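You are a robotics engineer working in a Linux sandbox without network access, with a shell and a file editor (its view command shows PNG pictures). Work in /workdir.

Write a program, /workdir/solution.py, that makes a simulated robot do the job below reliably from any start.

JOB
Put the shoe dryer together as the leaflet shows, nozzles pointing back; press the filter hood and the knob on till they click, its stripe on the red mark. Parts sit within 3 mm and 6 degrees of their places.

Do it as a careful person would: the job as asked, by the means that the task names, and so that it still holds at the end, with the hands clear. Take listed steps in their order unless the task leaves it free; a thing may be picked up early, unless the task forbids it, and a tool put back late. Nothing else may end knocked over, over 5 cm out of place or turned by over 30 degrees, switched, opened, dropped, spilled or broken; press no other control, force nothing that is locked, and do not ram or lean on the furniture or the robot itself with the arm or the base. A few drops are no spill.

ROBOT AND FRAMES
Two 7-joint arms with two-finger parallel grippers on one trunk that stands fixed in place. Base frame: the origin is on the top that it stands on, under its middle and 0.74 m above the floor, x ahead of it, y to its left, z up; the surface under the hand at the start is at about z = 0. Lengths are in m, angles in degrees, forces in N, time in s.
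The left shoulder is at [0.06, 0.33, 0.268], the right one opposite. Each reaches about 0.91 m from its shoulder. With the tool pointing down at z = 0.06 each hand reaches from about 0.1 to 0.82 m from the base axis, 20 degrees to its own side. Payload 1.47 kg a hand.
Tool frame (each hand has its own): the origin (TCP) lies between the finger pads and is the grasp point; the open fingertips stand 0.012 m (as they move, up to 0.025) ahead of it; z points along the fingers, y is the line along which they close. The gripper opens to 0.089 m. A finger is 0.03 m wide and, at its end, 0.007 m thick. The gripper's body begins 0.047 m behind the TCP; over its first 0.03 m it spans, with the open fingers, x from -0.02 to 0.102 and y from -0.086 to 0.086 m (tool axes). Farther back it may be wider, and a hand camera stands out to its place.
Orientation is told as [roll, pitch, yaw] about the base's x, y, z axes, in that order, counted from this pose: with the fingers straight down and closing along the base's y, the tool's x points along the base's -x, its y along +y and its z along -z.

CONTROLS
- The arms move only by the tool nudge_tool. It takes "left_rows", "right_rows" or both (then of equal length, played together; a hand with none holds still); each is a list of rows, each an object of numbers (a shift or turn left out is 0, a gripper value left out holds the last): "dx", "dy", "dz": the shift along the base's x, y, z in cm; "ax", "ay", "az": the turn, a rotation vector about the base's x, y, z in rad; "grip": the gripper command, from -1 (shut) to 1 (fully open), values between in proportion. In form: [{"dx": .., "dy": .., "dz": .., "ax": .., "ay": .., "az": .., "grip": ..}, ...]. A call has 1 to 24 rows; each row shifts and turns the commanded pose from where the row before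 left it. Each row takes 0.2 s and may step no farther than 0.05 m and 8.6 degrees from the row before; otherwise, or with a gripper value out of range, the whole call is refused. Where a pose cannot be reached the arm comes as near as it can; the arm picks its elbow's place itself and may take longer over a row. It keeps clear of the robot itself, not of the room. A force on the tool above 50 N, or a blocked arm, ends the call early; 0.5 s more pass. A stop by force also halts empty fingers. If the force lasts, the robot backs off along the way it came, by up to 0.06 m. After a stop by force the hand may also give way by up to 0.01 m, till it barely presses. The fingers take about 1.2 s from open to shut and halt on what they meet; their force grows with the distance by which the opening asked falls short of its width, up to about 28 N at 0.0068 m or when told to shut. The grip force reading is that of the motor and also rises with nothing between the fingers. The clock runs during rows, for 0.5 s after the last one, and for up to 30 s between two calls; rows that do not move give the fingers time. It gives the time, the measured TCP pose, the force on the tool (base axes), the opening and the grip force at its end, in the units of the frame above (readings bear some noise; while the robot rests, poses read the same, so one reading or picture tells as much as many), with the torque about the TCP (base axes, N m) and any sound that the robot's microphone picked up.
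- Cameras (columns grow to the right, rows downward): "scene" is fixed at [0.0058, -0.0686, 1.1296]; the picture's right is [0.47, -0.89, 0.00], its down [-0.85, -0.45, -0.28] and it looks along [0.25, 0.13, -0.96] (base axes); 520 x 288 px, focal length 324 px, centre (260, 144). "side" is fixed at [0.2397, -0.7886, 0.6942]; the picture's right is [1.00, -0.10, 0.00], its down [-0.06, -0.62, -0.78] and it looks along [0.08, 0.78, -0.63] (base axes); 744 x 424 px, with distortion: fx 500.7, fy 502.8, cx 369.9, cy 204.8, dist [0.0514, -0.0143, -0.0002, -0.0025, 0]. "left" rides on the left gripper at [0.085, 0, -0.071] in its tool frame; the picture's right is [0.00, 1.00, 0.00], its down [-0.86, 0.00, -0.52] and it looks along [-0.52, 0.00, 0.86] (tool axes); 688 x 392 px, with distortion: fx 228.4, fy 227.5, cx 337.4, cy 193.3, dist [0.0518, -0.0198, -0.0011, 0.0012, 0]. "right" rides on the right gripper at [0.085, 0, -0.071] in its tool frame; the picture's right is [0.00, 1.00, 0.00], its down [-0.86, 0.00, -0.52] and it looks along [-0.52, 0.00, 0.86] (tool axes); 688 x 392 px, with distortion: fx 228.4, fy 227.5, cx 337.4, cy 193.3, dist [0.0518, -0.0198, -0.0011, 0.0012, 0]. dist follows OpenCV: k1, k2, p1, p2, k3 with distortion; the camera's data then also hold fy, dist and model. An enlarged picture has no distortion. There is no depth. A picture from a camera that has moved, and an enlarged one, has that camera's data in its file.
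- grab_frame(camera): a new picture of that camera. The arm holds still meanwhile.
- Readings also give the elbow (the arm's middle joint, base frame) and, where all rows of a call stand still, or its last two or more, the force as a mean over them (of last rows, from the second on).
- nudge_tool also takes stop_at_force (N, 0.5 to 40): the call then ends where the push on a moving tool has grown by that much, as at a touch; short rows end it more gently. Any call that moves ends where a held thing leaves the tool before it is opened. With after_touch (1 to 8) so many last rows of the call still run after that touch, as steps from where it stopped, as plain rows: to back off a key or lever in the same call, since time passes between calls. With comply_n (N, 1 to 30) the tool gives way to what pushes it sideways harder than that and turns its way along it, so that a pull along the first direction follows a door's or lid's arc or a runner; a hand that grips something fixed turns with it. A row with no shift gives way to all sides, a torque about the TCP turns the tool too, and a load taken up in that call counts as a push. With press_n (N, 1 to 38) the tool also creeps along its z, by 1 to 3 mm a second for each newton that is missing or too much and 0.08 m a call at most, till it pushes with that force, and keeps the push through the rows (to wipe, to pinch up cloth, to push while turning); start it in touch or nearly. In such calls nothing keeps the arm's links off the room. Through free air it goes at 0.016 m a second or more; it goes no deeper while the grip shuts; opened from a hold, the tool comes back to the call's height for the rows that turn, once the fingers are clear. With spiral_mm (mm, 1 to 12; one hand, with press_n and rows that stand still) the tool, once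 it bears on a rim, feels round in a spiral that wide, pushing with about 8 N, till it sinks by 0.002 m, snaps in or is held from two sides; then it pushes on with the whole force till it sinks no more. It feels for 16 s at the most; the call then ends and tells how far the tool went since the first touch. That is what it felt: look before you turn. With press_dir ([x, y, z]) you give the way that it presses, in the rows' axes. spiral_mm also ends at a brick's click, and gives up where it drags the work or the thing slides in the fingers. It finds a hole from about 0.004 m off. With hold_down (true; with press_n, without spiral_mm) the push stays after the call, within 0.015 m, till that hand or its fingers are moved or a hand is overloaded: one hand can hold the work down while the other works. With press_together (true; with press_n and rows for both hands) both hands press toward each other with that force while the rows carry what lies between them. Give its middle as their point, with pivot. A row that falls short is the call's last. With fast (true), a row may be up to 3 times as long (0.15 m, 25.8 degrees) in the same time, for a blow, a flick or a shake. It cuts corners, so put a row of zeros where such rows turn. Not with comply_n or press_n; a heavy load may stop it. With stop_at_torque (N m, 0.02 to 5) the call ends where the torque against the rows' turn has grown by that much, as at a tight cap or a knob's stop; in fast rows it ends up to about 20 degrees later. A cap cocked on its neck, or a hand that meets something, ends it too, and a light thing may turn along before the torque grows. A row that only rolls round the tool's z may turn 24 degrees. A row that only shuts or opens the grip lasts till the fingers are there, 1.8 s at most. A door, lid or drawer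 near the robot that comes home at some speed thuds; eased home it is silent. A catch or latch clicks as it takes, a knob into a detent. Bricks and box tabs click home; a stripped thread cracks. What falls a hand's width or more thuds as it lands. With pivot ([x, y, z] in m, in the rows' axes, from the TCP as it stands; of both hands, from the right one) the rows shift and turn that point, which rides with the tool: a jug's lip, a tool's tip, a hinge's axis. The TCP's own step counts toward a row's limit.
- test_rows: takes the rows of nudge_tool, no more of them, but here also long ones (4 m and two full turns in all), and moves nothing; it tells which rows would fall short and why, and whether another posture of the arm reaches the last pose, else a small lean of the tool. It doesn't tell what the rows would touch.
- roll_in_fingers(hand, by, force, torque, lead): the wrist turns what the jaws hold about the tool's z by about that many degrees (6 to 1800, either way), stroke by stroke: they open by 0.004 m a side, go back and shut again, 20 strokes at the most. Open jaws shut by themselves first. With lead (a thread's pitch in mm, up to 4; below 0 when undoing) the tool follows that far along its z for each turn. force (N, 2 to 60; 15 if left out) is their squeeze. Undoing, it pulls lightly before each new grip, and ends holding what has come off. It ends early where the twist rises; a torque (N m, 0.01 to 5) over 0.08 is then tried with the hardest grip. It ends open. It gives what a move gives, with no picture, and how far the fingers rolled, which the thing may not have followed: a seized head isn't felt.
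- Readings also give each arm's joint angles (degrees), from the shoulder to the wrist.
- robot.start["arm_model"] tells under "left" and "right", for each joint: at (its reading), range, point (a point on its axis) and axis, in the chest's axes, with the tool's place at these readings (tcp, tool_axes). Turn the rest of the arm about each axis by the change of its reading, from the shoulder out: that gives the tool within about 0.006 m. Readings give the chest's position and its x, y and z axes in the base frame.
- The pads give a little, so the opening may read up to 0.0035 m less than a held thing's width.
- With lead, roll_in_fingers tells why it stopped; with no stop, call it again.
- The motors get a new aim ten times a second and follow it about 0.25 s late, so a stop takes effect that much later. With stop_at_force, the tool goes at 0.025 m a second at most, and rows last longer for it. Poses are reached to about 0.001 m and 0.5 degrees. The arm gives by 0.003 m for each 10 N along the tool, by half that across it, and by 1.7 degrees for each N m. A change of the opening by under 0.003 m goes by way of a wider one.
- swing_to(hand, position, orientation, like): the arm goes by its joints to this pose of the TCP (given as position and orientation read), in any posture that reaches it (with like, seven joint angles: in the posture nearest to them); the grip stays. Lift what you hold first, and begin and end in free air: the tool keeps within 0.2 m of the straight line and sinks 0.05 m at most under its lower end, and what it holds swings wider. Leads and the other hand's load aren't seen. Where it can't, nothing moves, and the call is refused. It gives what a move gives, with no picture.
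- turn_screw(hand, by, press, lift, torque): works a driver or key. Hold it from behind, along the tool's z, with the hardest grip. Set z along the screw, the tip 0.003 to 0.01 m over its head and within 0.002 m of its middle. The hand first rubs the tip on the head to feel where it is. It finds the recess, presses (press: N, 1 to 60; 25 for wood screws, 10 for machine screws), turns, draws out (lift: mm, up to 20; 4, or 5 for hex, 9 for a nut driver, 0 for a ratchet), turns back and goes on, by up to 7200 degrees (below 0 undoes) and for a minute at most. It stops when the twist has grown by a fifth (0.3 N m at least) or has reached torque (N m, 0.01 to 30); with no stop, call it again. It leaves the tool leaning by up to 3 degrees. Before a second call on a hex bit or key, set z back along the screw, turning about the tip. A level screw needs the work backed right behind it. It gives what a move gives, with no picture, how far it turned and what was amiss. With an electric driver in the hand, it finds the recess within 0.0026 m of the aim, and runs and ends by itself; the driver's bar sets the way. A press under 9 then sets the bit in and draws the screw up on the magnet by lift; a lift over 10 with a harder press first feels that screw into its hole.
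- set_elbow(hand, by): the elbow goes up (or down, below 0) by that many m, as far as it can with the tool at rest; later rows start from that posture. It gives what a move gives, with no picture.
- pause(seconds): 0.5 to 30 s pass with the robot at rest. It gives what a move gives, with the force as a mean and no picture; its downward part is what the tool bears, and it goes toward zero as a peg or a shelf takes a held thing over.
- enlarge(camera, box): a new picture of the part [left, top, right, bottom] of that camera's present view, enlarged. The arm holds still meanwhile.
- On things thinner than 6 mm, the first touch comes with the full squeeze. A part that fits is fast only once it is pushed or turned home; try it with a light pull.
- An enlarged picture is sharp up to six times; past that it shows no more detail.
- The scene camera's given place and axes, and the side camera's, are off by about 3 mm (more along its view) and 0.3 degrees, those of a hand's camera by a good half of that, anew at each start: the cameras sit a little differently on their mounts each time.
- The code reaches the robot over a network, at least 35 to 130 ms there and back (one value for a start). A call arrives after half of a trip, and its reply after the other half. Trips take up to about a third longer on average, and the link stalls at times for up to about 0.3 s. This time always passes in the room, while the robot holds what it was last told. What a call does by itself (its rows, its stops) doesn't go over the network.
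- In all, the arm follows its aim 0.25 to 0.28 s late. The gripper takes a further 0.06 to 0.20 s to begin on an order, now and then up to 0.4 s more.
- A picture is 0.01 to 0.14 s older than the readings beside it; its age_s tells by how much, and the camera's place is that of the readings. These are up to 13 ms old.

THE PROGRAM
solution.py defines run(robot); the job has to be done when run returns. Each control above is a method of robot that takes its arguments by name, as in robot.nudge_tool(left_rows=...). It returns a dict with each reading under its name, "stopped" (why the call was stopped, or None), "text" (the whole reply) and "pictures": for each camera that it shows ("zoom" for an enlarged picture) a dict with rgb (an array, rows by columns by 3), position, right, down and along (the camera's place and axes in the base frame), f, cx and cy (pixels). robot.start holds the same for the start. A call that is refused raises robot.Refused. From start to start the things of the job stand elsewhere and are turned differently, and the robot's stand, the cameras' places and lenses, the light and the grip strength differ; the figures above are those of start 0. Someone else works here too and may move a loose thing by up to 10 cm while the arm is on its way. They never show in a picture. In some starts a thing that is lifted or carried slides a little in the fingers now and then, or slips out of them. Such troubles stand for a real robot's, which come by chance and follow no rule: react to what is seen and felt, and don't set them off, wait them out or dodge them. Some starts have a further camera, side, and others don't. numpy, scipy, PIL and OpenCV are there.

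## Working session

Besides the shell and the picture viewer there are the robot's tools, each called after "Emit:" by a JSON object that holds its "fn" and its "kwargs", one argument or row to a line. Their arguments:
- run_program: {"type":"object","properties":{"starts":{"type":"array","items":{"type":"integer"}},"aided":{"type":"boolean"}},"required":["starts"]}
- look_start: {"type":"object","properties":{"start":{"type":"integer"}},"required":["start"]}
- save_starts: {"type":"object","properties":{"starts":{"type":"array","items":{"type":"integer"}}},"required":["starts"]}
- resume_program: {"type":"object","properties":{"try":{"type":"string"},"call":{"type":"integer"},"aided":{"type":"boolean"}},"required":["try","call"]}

Start 0 reads:
t: 0.0
left_position: [0.3259, 0.2173, 0.3711]
left_orientation: [0.0, 0.0, 0.0]
left_contact_force: [-0.5, -1.1, 0.2]
left_torque: [-0.01, -0.03, 0.01]
left_opening: 0.0887
left_grip_force: 0.1
left_joint angles: [67.9, -42.9, -27.4, 124.1, -18.3, 95.2, -134.6]
left_elbow: [0.0211, 0.4923, 0.5148]
right_position: [0.3818, -0.0869, 0.3626]
right_orientation: [0.0, 0.0, 0.0]
right_contact_force: [-0.1, -0.3, -0.1]
right_torque: [-0.04, 0.01, -0.01]
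right_opening: 0.0888
right_grip_force: 0.0
right_joint angles: [46.9, -14.4, -8.4, 109.7, -2.1, 84.5, -141.0]
right_elbow: [0.0509, -0.3521, 0.5627]
chest position: [0.0, -0.0, 0.268]
chest axes: [[1.0, 0.0, 0.0], [0.0, 1.0, 0.0], [0.0, 0.0, 1.0]]
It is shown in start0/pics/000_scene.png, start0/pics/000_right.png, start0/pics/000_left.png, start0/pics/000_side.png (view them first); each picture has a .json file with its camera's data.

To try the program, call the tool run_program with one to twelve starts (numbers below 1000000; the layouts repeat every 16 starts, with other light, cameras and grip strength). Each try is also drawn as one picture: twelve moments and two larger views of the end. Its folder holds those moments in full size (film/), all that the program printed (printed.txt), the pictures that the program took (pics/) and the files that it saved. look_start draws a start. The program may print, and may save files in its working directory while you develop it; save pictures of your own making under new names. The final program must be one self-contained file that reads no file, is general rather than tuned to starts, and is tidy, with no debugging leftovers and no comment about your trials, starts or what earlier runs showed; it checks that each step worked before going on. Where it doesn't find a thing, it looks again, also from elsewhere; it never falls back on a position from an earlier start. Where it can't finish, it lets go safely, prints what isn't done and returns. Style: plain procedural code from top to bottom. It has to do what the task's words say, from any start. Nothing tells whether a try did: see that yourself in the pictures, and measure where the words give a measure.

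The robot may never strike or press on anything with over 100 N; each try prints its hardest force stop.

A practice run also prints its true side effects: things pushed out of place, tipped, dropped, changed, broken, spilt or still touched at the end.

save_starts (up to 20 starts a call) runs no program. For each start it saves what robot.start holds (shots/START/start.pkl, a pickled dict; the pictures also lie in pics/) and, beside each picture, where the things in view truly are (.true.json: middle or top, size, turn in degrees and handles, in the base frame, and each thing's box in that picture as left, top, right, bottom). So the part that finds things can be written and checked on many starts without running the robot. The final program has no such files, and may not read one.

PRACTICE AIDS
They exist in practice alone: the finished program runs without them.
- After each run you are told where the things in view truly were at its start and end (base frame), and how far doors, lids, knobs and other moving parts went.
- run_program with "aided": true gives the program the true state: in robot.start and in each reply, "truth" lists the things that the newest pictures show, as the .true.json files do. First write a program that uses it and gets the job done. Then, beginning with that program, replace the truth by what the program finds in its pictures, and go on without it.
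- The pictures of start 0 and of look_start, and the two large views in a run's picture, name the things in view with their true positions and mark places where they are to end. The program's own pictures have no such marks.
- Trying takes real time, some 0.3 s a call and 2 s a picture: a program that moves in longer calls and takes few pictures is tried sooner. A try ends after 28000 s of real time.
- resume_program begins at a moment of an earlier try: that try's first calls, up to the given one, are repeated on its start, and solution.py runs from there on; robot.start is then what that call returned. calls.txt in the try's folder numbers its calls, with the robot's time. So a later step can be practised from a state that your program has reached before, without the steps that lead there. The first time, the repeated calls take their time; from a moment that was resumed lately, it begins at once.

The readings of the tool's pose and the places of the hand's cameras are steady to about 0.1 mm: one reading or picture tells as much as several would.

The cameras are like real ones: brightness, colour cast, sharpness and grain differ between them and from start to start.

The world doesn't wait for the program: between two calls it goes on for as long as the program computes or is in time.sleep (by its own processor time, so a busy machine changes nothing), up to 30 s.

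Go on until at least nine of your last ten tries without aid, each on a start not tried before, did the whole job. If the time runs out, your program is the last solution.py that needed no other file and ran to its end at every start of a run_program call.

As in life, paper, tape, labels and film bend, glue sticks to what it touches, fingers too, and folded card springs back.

```bash
cd /workdir; ls -laR . | head -60; cat start0/pics/*.json; nproc; free -g
```

```text
.:
total 16
drwxr-xr-x  4 agent agent 4096 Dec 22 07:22 .
drwxr-xr-x 22 root  root  4096 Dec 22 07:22 ..
drwxr-xr-x  2 agent agent 4096 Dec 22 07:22 pics
drwxr-xr-x  3 agent agent 4096 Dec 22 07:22 start0

./pics:
total 8
drwxr-xr-x 2 agent agent 4096 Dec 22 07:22 .
drwxr-xr-x 4 agent agent 4096 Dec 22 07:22 ..

./start0:
total 12
drwxr-xr-x 3 agent agent 4096 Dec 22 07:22 .
drwxr-xr-x 4 agent agent 4096 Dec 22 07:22 ..
drwxr-xr-x 2 agent agent 4096 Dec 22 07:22 pics

./start0/pics:
total 1416
drwxr-xr-x 2 agent agent   4096 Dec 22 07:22 .
drwxr-xr-x 3 agent agent   4096 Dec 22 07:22 ..
-rw-r--r-- 1 agent agent    273 Jan  1  1970 000_left.json
-rw-r--r-- 1 agent agent 364951 Jan  1  1970 000_left.png
-rw-r--r-- 1 agent agent    274 Jan  1  1970 000_right.json
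-rw-r--r-- 1 agent agent 375295 Jan  1  1970 000_right.png
-rw-r--r-- 1 agent agent    197 Jan  1  1970 000_scene.json
-rw-r--r-- 1 agent agent 245272 Jan  1  1970 000_scene.png
-rw-r--r-- 1 agent agent    277 Jan  1  1970 000_side.json
-rw-r--r-- 1 agent agent 432322 Jan  1  1970 000_side.png
{"position": [0.2414, 0.2177, 0.4421], "right": [-0.002, 1.0, 0.0003], "down": [0.8562, 0.0016, 0.5168], "along": [0.5168, 0.0013, -0.8562], "f": 228.4, "cx": 337.4, "cy": 193.3, "fy": 227.5, "dist": [0.0518, -0.0198, -0.0011, 0.0012, 0], "model": "radial", "age_s": 0.028}{"position": [0.2972, -0.087, 0.4335], "right": [-0.0016, 1.0, 0.0003], "down": [0.8557, 0.0012, 0.5175], "along": [0.5175, 0.0011, -0.8557], "f": 228.4, "cx": 337.4, "cy": 193.3, "fy": 227.5, "dist": [0.0518, -0.0198, -0.0011, 0.0012, 0], "model": "radial", "age_s": 0.044}{"position": [0.0058, -0.0686, 1.1296], "right": [0.4657, -0.885, 0.0], "down": [-0.8495, -0.447, -0.2804], "along": [0.2482, 0.1306, -0.9599], "f": 323.7, "cx": 260.0, "cy": 144.0, "age_s": 0.034}{"position": [0.2397, -0.7886, 0.6942], "right": [0.9953, -0.0965, 0.0], "down": [-0.0604, -0.6228, -0.78], "along": [0.0753, 0.7764, -0.6257], "f": 500.7, "cx": 369.9, "cy": 204.8, "fy": 502.8, "dist": [0.0514, -0.0143, -0.0002, -0.0025, 0], "model": "radial", "age_s": 0.042}2
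               total        used        free      shared  buff/cache   available
Mem:               3           0           3           0           0           3
Swap:              0           0           0
```

View /workdir/start0/pics/000_scene.png

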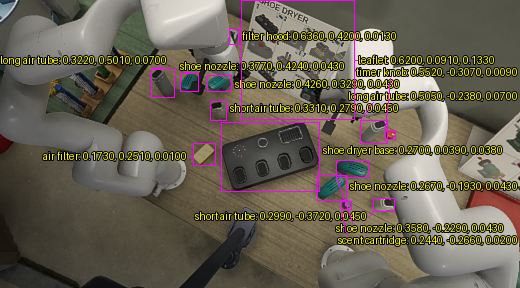

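View /workdir/start0/pics/000_right.png

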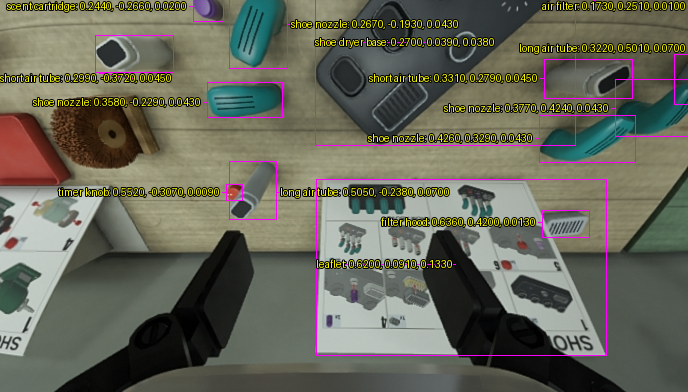

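View /workdir/start0/pics/000_left.png

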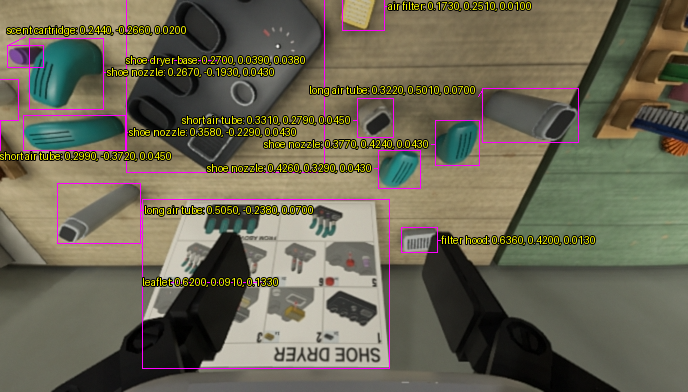

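View /workdir/start0/pics/000_side.png

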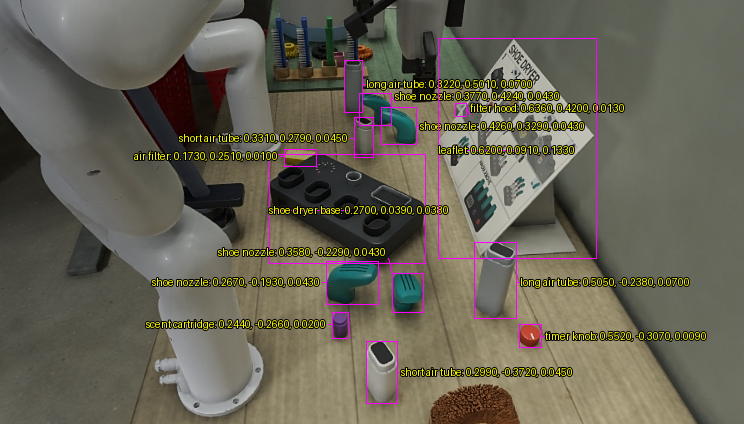

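Emit:
{"fn": "save_starts", "kwargs": {
  "starts": [0,1,2,3,4,5,6,7,8,9,10,11,12,13,14,15]
}}

```text
shots/0: start.pkl, pics/000_scene.true.json, pics/000_right.true.json, pics/000_left.true.json, pics/000_side.true.json
shots/1: start.pkl, pics/000_scene.true.json, pics/000_right.true.json, pics/000_left.true.json, pics/000_side.true.json
shots/2: start.pkl, pics/000_scene.true.json, pics/000_right.true.json, pics/000_left.true.json, pics/000_side.true.json
shots/3: start.pkl, pics/000_scene.true.json, pics/000_right.true.json, pics/000_left.true.json, pics/000_side.true.json
shots/4: start.pkl, pics/000_scene.true.json, pics/000_right.true.json, pics/000_left.true.json, pics/000_side.true.json
shots/5: start.pkl, pics/000_scene.true.json, pics/000_right.true.json, pics/000_left.true.json, pics/000_side.true.json
shots/6: start.pkl, pics/000_scene.true.json, pics/000_right.true.json, pics/000_left.true.json, pics/000_side.true.json
shots/7: start.pkl, pics/000_scene.true.json, pics/000_right.true.json, pics/000_left.true.json, pics/000_side.true.json
shots/8: start.pkl, pics/000_scene.true.json, pics/000_right.true.json, pics/000_left.true.json, pics/000_side.true.json
shots/9: start.pkl, pics/000_scene.true.json, pics/000_right.true.json, pics/000_left.true.json, pics/000_side.true.json
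shots/10: start.pkl, pics/000_scene.true.json, pics/000_right.true.json, pics/000_left.true.json, pics/000_side.true.json
shots/11: start.pkl, pics/000_scene.true.json, pics/000_right.true.json, pics/000_left.true.json, pics/000_side.true.json
shots/12: start.pkl, pics/000_scene.true.json, pics/000_right.true.json, pics/000_left.true.json, pics/000_side.true.json
shots/13: start.pkl, pics/000_scene.true.json, pics/000_right.true.json, pics/000_left.true.json, pics/000_side.true.json
shots/14: start.pkl, pics/000_scene.true.json, pics/000_right.true.json, pics/000_left.true.json, pics/000_side.true.json
shots/15: start.pkl, pics/000_scene.true.json, pics/000_right.true.json, pics/000_left.true.json, pics/000_side.true.json
```

```bash
cd /workdir; python3 -V; python3 -c "import cv2,scipy,numpy,PIL;print(cv2.__version__,scipy.__version__,numpy.__version__,PIL.__version__)"; pip list 2>/dev/null; which gcc g++ cc; df -h .
```

```text
Python 3.13.15
4.12.0 1.16.1 2.3.5 12.3.0
Filesystem      Size  Used Avail Use% Mounted on
/dev/vda        252G  1.4G   80G   2% /which: no gcc in (/usr/local/sbin:/usr/local/bin:/usr/sbin:/usr/bin:/sbin:/bin)
which: no g++ in (/usr/local/sbin:/usr/local/bin:/usr/sbin:/usr/bin:/sbin:/bin)
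which: no cc in (/usr/local/sbin:/usr/local/bin:/usr/sbin:/usr/bin:/sbin:/bin)
```

```bash
cd /workdir; cat shots/0/pics/000_scene.true.json; echo; ls shots/0/pics; python3 -c "
import pickle
s=pickle.load(open('shots/0/start.pkl','rb'))
for k,v in s.items():
    if k=='pictures':
        for c,p in v.items(): print(c,{a:(b.shape if a=='rgb' else b) for a,b in p.items()})
    else: print(k,repr(v))
"
```

```text
{"time_s": 0.0, "things": [{"name": "shoe dryer base", "centre": [0.27, 0.039, 0.038], "size": [0.31, 0.164, 0.076], "yaw": 135.0, "tilt": 0, "foot_top_z": [0.0, 0.076], "box": [221, 122, 319, 191]}, {"name": "short air tube", "centre": [0.331, 0.279, 0.045], "size": [0.034, 0.048, 0.089], "yaw": 39.0, "tilt": 0, "foot_top_z": [0.0, 0.089], "box": [210, 101, 226, 120]}, {"name": "shoe nozzle", "centre": [0.377, 0.424, 0.043], "size": [0.043, 0.091, 0.085], "yaw": 105.0, "tilt": 0, "foot_top_z": [0.0, 0.085], "box": [180, 73, 198, 91]}, {"name": "long air tube", "centre": [0.322, 0.501, 0.07], "size": [0.034, 0.048, 0.139], "yaw": -103.0, "tilt": 0, "foot_top_z": [0.0, 0.139], "box": [151, 69, 174, 97]}, {"name": "shoe nozzle", "centre": [0.426, 0.329, 0.043], "size": [0.043, 0.091, 0.085], "yaw": 77.0, "tilt": 0, "foot_top_z": [0.0, 0.085], "box": [207, 75, 231, 91]}, {"name": "long air tube", "centre": [0.505, -0.238, 0.07], "size": [0.034, 0.048, 0.139], "yaw": -133.0, "tilt": 0, "foot_top_z": [0.0, 0.139], "box": [360, 120, 387, 143]}, {"name": "shoe nozzle", "centre": [0.267, -0.193, 0.043], "size": [0.043, 0.091, 0.085], "yaw": -116.0, "tilt": 0, "foot_top_z": [0.0, 0.085], "box": [317, 175, 346, 200]}, {"name": "short air tube", "centre": [0.299, -0.372, 0.045], "size": [0.034, 0.048, 0.089], "yaw": 24.0, "tilt": 0, "foot_top_z": [0.0, 0.089], "box": [373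, 198, 394, 211]}, {"name": "shoe nozzle", "centre": [0.358, -0.229, 0.043], "size": [0.043, 0.091, 0.085], "yaw": -179.0, "tilt": 0, "foot_top_z": [0.0, 0.085], "box": [336, 160, 368, 177]}, {"name": "air filter", "centre": [0.173, 0.251, 0.01], "size": [0.07, 0.04, 0.02], "yaw": 164.0, "tilt": 0, "foot_top_z": [0.0, 0.02], "box": [193, 143, 215, 165]}, {"name": "scent cartridge", "centre": [0.244, -0.266, 0.02], "size": [0.025, 0.025, 0.04], "yaw": 31.0, "tilt": 0, "foot_top_z": [0.0, 0.04], "box": [341, 201, 351, 209]}, {"name": "filter hood", "centre": [0.636, 0.42, 0.013], "size": [0.083, 0.053, 0.025], "yaw": -82.0, "tilt": 0, "foot_top_z": [0.0, 0.025], "box": [229, 28, 238, 44]}, {"name": "timer knob", "centre": [0.552, -0.307, 0.009], "size": [0.032, 0.032, 0.018], "yaw": 179.0, "tilt": 0, "foot_top_z": [0.0, 0.018], "box": [385, 130, 395, 139]}, {"name": "leaflet", "centre": [0.62, 0.091, 0.133], "size": [0.42, 0.193, 0.265], "yaw": -91.0, "tilt": 0, "foot_top_z": [0.0, 0.265], "box": [241, 0, 354, 119]}]}
000_left.json
000_left.png
000_left.true.json
000_right.json
000_right.png
000_right.true.json
000_scene.json
000_scene.png
000_scene.true.json
000_side.json
000_side.png
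000_side.true.json
stopped None
text 't: 0.0\nleft_position: [0.3259, 0.2173, 0.3711]\nleft_orientation: [0.0, 0.0, 0.0]\nleft_contact_force: [-0.5, -1.1, 0.2]\nleft_torque: [-0.01, -0.03, 0.01]\nleft_opening: 0.0887\nleft_grip_force: 0.1\nleft_joint angles: [67.9, -42.9, -27.4, 124.1, -18.3, 95.2, -134.6]\nleft_elbow: [0.0211, 0.4923, 0.5148]\nright_position: [0.3818, -0.0869, 0.3626]\nright_orientation: [0.0, 0.0, 0.0]\nright_contact_force: [-0.1, -0.3, -0.1]\nright_torque: [-0.04, 0.01, -0.01]\nright_opening: 0.0888\nright_grip_force: 0.0\nright_joint angles: [46.9, -14.4, -8.4, 109.7, -2.1, 84.5, -141.0]\nright_elbow: [0.0509, -0.3521, 0.5627]\nchest position: [0.0, -0.0, 0.268]\nchest axes: [[1.0, 0.0, 0.0], [0.0, 1.0, 0.0], [0.0, 0.0, 1.0]]'
t 0.0
left_position [0.3259, 0.2173, 0.3711]
left_orientation [0.0, 0.0, 0.0]
left_contact_force [-0.5, -1.1, 0.2]
left_torque [-0.01, -0.03, 0.01]
left_opening 0.0887
left_grip_force 0.1
left_joint angles [67.9, -42.9, -27.4, 124.1, -18.3, 95.2, -134.6]
left_elbow [0.0211, 0.4923, 0.5148]
right_position [0.3818, -0.0869, 0.3626]
right_orientation [0.0, 0.0, 0.0]
right_contact_force [-0.1, -0.3, -0.1]
right_torque [-0.04, 0.01, -0.01]
right_opening 0.0888
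right_grip_force 0.0
right_joint angles [46.9, -14.4, -8.4, 109.7, -2.1, 84.5, -141.0]
right_elbow [0.0509, -0.3521, 0.5627]
chest position [0.0, -0.0, 0.268]
chest axes [[1.0, 0.0, 0.0], [0.0, 1.0, 0.0], [0.0, 0.0, 1.0]]
scene {'position': array([ 0.0058, -0.0686,  1.1296]), 'right': array([ 0.4657, -0.885 ,  0.    ]), 'down': array([-0.8495, -0.447 , -0.2804]), 'along': array([ 0.2482,  0.1306, -0.9599]), 'f': 323.7, 'cx': 260.0, 'cy': 144.0, 'age_s': 0.034, 'rgb': (288, 520, 3)}
right {'position': array([ 0.2972, -0.087 ,  0.4335]), 'right': array([-1.6e-03,  1.0e+00,  3.0e-04]), 'down': array([0.8557, 0.0012, 0.5175]), 'along': array([ 0.5175,  0.0011, -0.8557]), 'f': 228.4, 'cx': 337.4, 'cy': 193.3, 'fy': 227.5, 'dist': array([ 0.0518, -0.0198, -0.0011,  0.0012,  0.    ]), 'model': 'radial', 'age_s': 0.044, 'rgb': (392, 688, 3)}
left {'position': array([0.2414, 0.2177, 0.4421]), 'right': array([-2.e-03,  1.e+00,  3.e-04]), 'down': array([0.8562, 0.0016, 0.5168]), 'along': array([ 0.5168,  0.0013, -0.8562]), 'f': 228.4, 'cx': 337.4, 'cy': 193.3, 'fy': 227.5, 'dist': array([ 0.0518, -0.0198, -0.0011,  0.0012,  0.    ]), 'model': 'radial', 'age_s': 0.028, 'rgb': (392, 688, 3)}
side {'position': array([ 0.2397, -0.7886,  0.6942]), 'right': array([ 0.9953, -0.0965,  0.    ]), 'down': array([-0.0604, -0.6228, -0.78  ]), 'along': array([ 0.0753,  0.7764, -0.6257]), 'f': 500.7, 'cx': 369.9, 'cy': 204.8, 'fy': 502.8, 'dist': array([ 0.0514, -0.0143, -0.0002, -0.0025,  0.    ]), 'model': 'radial', 'age_s': 0.042, 'rgb': (424, 744, 3)}
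arm_model {'left': {'at': [67.85, -42.93, -27.43, 124.15, -18.34, 95.16, -134.65], 'range': [[-175.0, 175.0], [-116.0, 118.0], [-175.0, 175.0], [-3.0, 181.0], [-175.0, 175.0], [-95.0, 178.0], [-175.0, 175.0]], 'point': [[0.06, 0.33, 0.0], [0.06, 0.33, 0.0], [-0.0152, 0.5148, 0.2146], [0.02, 0.4924, 0.2463], [0.2725, 0.2715, 0.3502], [0.2725, 0.2715, 0.3502], [0.3259, 0.2175, 0.2531]], 'axis': [[0.0, 0.0, -1.0], [0.9262, 0.377, 0.0], [0.2568, -0.6309, -0.7322], [0.6949, 0.647, -0.3138], [-0.7, 0.7085, -0.0893], [0.7114, 0.7028, -0.0004], [0.0006, -0.0001, 1.0]], 'slides': [False, False, False, False, False, False, False], 'tcp': [0.3258, 0.2175, 0.1033], 'tool_axes': [[-1.0, -0.0001, 0.0006], [-0.0001, 1.0, 0.0001], [-0.0006, 0.0001, -1.0]]}, 'right': {'at': [46.88, -14.4, -8.36, 109.7, -2.09, 84.55, -141.0], 'range': [[-175.0, 175.0], [-116.0, 118.0], [-175.0, 175.0], [-3.0, 181.0], [-175.0, 175.0], [-95.0, 178.0], [-175.0, 175.0]], 'point': [[0.06, -0.33, 0.0], [0.06, -0.33, 0.0], [0.0102, -0.3832, 0.2838], [0.0501, -0.3517, 0.2967], [0.3227, -0.1348, 0.3414], [0.3227, -0.1348, 0.3414], [0.3818, -0.087, 0.2444]], 'axis': [[0.0, 0.0, 1.0], [-0.73, 0.6835, 0.0], [-0.17, -0.1816, 0.9686], [-0.626, 0.779, 0.0362], [0.7739, 0.6262, -0.0948], [-0.6291, 0.7773, -0.0001], [0.0002, 0.0, -1.0]], 'slides': [False, False, False, False, False, False, False], 'tcp': [0.3818, -0.087, 0.0946], 'tool_axes': [[-1.0, 0.0003, -0.0002], [0.0003, 1.0, 0.0], [0.0002, 0.0, -1.0]]}}
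```

```bash
cd /workdir; cat > solution.py <<'E'
import numpy as np
def run(robot):
    print(robot.start.get('truth'))
    print([m for m in dir(robot) if not m.startswith('_')])
    r=robot.enlarge(camera='scene', box=[235,0,365,125])
    print(r['text']); print({k:(v if k!='rgb' else v.shape) for k,v in r['pictures']['zoom'].items()})
    r=robot.enlarge(camera='left', box=[140,190,400,375])
    print({k:(v if k!='rgb' else v.shape) for k,v in r['pictures']['zoom'].items()})
    r=robot.enlarge(camera='right', box=[310,170,610,365])
    r=robot.enlarge(camera='side', box=[250,130,450,280])
    r=robot.enlarge(camera='scene', box=[215,115,325,195])
    r=robot.nudge_tool(left_rows=[{'dy':-2.5,'dz':0,'ay':-0.1}]*5, right_rows=[{'dy':-4}]*5)
    print(r['text'], r['pictures'].keys())
    r=robot.grab_frame(camera='left')
    print(r['text'], r['pictures'].keys())
    r=robot.enlarge(camera='left', box=[200,60,480,300])
E
python3 - <<'E'
from PIL import Image
ims=[Image.open(f'/workdir/shots/{i}/pics/000_scene.png').convert('RGB') for i in range(16)]
W=Image.new('RGB',(520*4,288*4))
for i,m in enumerate(ims): W.paste(m.resize((520,288)),(520*(i%4),288*(i//4)))
W.save('/workdir/pics/all_scene.png')
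print([m.size for m in ims])
E
```

```text
[(520, 288), (520, 288), (520, 288), (520, 288), (520, 288), (520, 288), (520, 288), (520, 288), (520, 288), (520, 288), (520, 288), (520, 288), (520, 288), (520, 288), (520, 288), (520, 288)]
```

Emit:
{"fn": "run_program", "kwargs": {
  "starts": [0],
  "aided": true
}}

```text
start 0: the program ran to its end; ended at 3 s after 8 calls; force stops 0; side effects: none; picture: runs/002_start0/film.png
truly, at the start (base frame, m): shoe dryer base middle [0.27, 0.039, 0.038], turned 135.0 degrees; short air tube middle [0.331, 0.279, 0.045], turned 39.0 degrees; shoe nozzle middle [0.377, 0.424, 0.043], turned 105.0 degrees; long air tube middle [0.322, 0.501, 0.07], turned -103.0 degrees; shoe nozzle middle [0.426, 0.329, 0.043], turned 77.0 degrees; long air tube middle [0.505, -0.238, 0.07], turned -133.0 degrees; shoe nozzle middle [0.267, -0.193, 0.043], turned -116.0 degrees; short air tube middle [0.299, -0.372, 0.045], turned 24.0 degrees; shoe nozzle middle [0.358, -0.229, 0.043], turned -179.0 degrees; air filter middle [0.173, 0.251, 0.01], turned 164.0 degrees; scent cartridge middle [0.244, -0.266, 0.02], turned 31.0 degrees; filter hood middle [0.636, 0.42, 0.013], turned -82.0 degrees; timer knob middle [0.552, -0.307, 0.009], turned 179.0 degrees; leaflet middle [0.62, 0.091, 0.133], turned -91.0 degrees
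truly, at the end (base frame, m): shoe dryer base middle [0.27, 0.039, 0.038], turned 135.0 degrees; short air tube middle [0.331, 0.279, 0.045], turned 39.0 degrees; shoe nozzle middle [0.377, 0.424, 0.043], turned 105.0 degrees; long air tube middle [0.322, 0.501, 0.07], turned -103.0 degrees; shoe nozzle middle [0.426, 0.329, 0.043], turned 77.0 degrees; long air tube middle [0.505, -0.238, 0.07], turned -133.0 degrees; shoe nozzle middle [0.267, -0.193, 0.043], turned -116.0 degrees; short air tube middle [0.299, -0.372, 0.045], turned 24.0 degrees; shoe nozzle middle [0.358, -0.229, 0.043], turned -179.0 degrees; air filter middle [0.173, 0.251, 0.01], turned 164.0 degrees; scent cartridge middle [0.244, -0.266, 0.02], turned 31.0 degrees; filter hood middle [0.636, 0.42, 0.013], turned -82.0 degrees; timer knob middle [0.552, -0.307, 0.009], turned 179.0 degrees; new brush middle [0.41, -0.465, 0.063], turned 0.0 degrees; wheel cradle middle [0.41, -0.465, 0.013], turned -90.0 degrees; leaflet middle [0.62, 0.091, 0.133], turned -91.0 degrees
, 0.085], 'yaw': -116.0, 'tilt': 0, 'foot_top_z': [0.0, 0.085]}, {'name': 'short air tube', 'centre': [0.299, -0.372, 0.045], 'size': [0.034, 0.048, 0.089], 'yaw': 24.0, 'tilt': 0, 'foot_top_z': [0.0, 0.089]}, {'name': 'shoe nozzle', 'centre': [0.358, -0.229, 0.043], 'size': [0.043, 0.091, 0.085], 'yaw': -179.0, 'tilt': 0, 'foot_top_z': [0.0, 0.085]}, {'name': 'air filter', 'centre': [0.173, 0.251, 0.01], 'size': [0.07, 0.04, 0.02], 'yaw': 164.0, 'tilt': 0, 'foot_top_z': [0.0, 0.02]}, {'name': 'scent cartridge', 'centre': [0.244, -0.266, 0.02], 'size': [0.025, 0.025, 0.04], 'yaw': 31.0, 'tilt': 0, 'foot_top_z': [0.0, 0.04]}, {'name': 'filter hood', 'centre': [0.636, 0.42, 0.013], 'size': [0.083, 0.053, 0.025], 'yaw': -82.0, 'tilt':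 0, 'foot_top_z': [0.0, 0.025]}, {'name': 'timer knob', 'centre': [0.552, -0.307, 0.009], 'size': [0.032, 0.032, 0.018], 'yaw': 179.0, 'tilt': 0, 'foot_top_z': [0.0, 0.018]}, {'name': 'leaflet', 'centre': [0.62, 0.091, 0.133], 'size': [0.42, 0.193, 0.265], 'yaw': -91.0, 'tilt': 0, 'foot_top_z': [0.0, 0.265]}]
['Refused', 'start']
2.30 times; it has an f, cx and cy of its own
{'position': array([ 0.0058, -0.0686,  1.1296]), 'right': array([ 0.4657, -0.885 ,  0.    ]), 'down': array([-0.8495, -0.447 , -0.2804]), 'along': array([ 0.2482,  0.1306, -0.9599]), 'f': 745.8, 'cx': 167.8, 'cy': 331.8, 'age_s': 0.035, 'rgb': (288, 520, 3)}
{'position': array([0.2414, 0.2176, 0.4421]), 'right': array([-2.4e-03,  1.0e+00,  2.0e-04]), 'down': array([0.8561, 0.002 , 0.5168]), 'along': array([ 0.5168,  0.0015, -0.8561]), 'f': 488.9, 'cx': 483.5, 'cy': 6.9, 'age_s': 0.029, 'rgb': (389, 688, 3)}
t: 2.9
left_position: [0.3241, 0.0941, 0.3698]
left_orientation: [-0.1, -28.8, 0.0]
left_contact_force: [-0.4, 0.3, -0.1]
left_torque: [0.02, 0.01, 0.0]
left_opening: 0.0887
left_grip_force: 0.1
left_joint angles: [67.0, -39.7, -7.4, 134.8, -31.2, 71.9, -112.9]
left_elbow: [0.0062, 0.4679, 0.5272]
right_position: [0.3818, -0.2868, 0.3615]
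right_orientation: [0.0, 0.0, 0.0]
right_contact_force: [0.1, 0.3, 1.3]
right_torque: [-0.02, -0.02, -0.01]
right_opening: 0.0888
right_grip_force: 0.0
right_joint angles: [37.9, -32.2, -21.4, 122.1, -11.2, 88.4, -160.1]
right_elbow: [-0.0183, -0.4162, 0.5418]
left joints allow a turn about the tool's z of: [70.0, -350.0]
right joints allow a turn about the tool's z of: [360.0, -80.0]
chest position: [0.0, -0.0, 0.268]
chest axes: [[1.0, 0.0, 0.0], [0.0, 1.0, 0.0], [0.0, 0.0, 1.0]] dict_keys([])
taken dict_keys(['left'])
```

View /workdir/pics/all_scene.png

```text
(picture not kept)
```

```bash
cd /workdir; ls -R runs | head -60; cat runs/002_start0/calls.txt; cat runs/002_start0/printed.txt | head -5 | cut -c1-300
```

```text
runs:
002_start0

runs/002_start0:
calls.txt
film
film.png
pics
printed.txt
solution.py

runs/002_start0/film:
00_0s.png
01_0s.png
02_0s.png
03_0s.png
04_0s.png
05_0s.png
06_3s.png
07_3s.png
08_3s.png
09_3s.png
10_3s.png
11_3s.png

runs/002_start0/pics:
000_left.json
000_left.png
000_right.json
000_right.png
000_scene.json
000_scene.png
000_side.json
000_side.png
001_zoom.json
001_zoom.png
002_zoom.json
002_zoom.png
003_zoom.json
003_zoom.png
004_zoom.json
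004_zoom.png
005_zoom.json
005_zoom.png
007_left.json
007_left.png
008_zoom.json
008_zoom.png
1 0.1 s enlarge
2 0.2 s enlarge
3 0.3 s enlarge
4 0.4 s enlarge
5 0.5 s enlarge
6 2.9 s nudge_tool
7 3.0 s grab_frame
8 3.1 s enlarge
[{'name': 'shoe dryer base', 'centre': [0.27, 0.039, 0.038], 'size': [0.31, 0.164, 0.076], 'yaw': 135.0, 'tilt': 0, 'foot_top_z': [0.0, 0.076]}, {'name': 'short air tube', 'centre': [0.331, 0.279, 0.045], 'size': [0.034, 0.048, 0.089], 'yaw': 39.0, 'tilt': 0, 'foot_top_z': [0.0, 0.089]}, {'name': 's
['Refused', 'start']
2.30 times; it has an f, cx and cy of its own
{'position': array([ 0.0058, -0.0686,  1.1296]), 'right': array([ 0.4657, -0.885 ,  0.    ]), 'down': array([-0.8495, -0.447 , -0.2804]), 'along': array([ 0.2482,  0.1306, -0.9599]), 'f': 745.8, 'cx': 167.8, 'cy': 331.8, 'age_s': 0.035, 'rgb': (288, 520, 3)}
{'position': array([0.2414, 0.2176, 0.4421]), 'right': array([-2.4e-03,  1.0e+00,  2.0e-04]), 'down': array([0.8561, 0.002 , 0.5168]), 'along': array([ 0.5168,  0.0015, -0.8561]), 'f': 488.9, 'cx': 483.5, 'cy': 6.9, 'age_s': 0.029, 'rgb': (389, 688, 3)}
```

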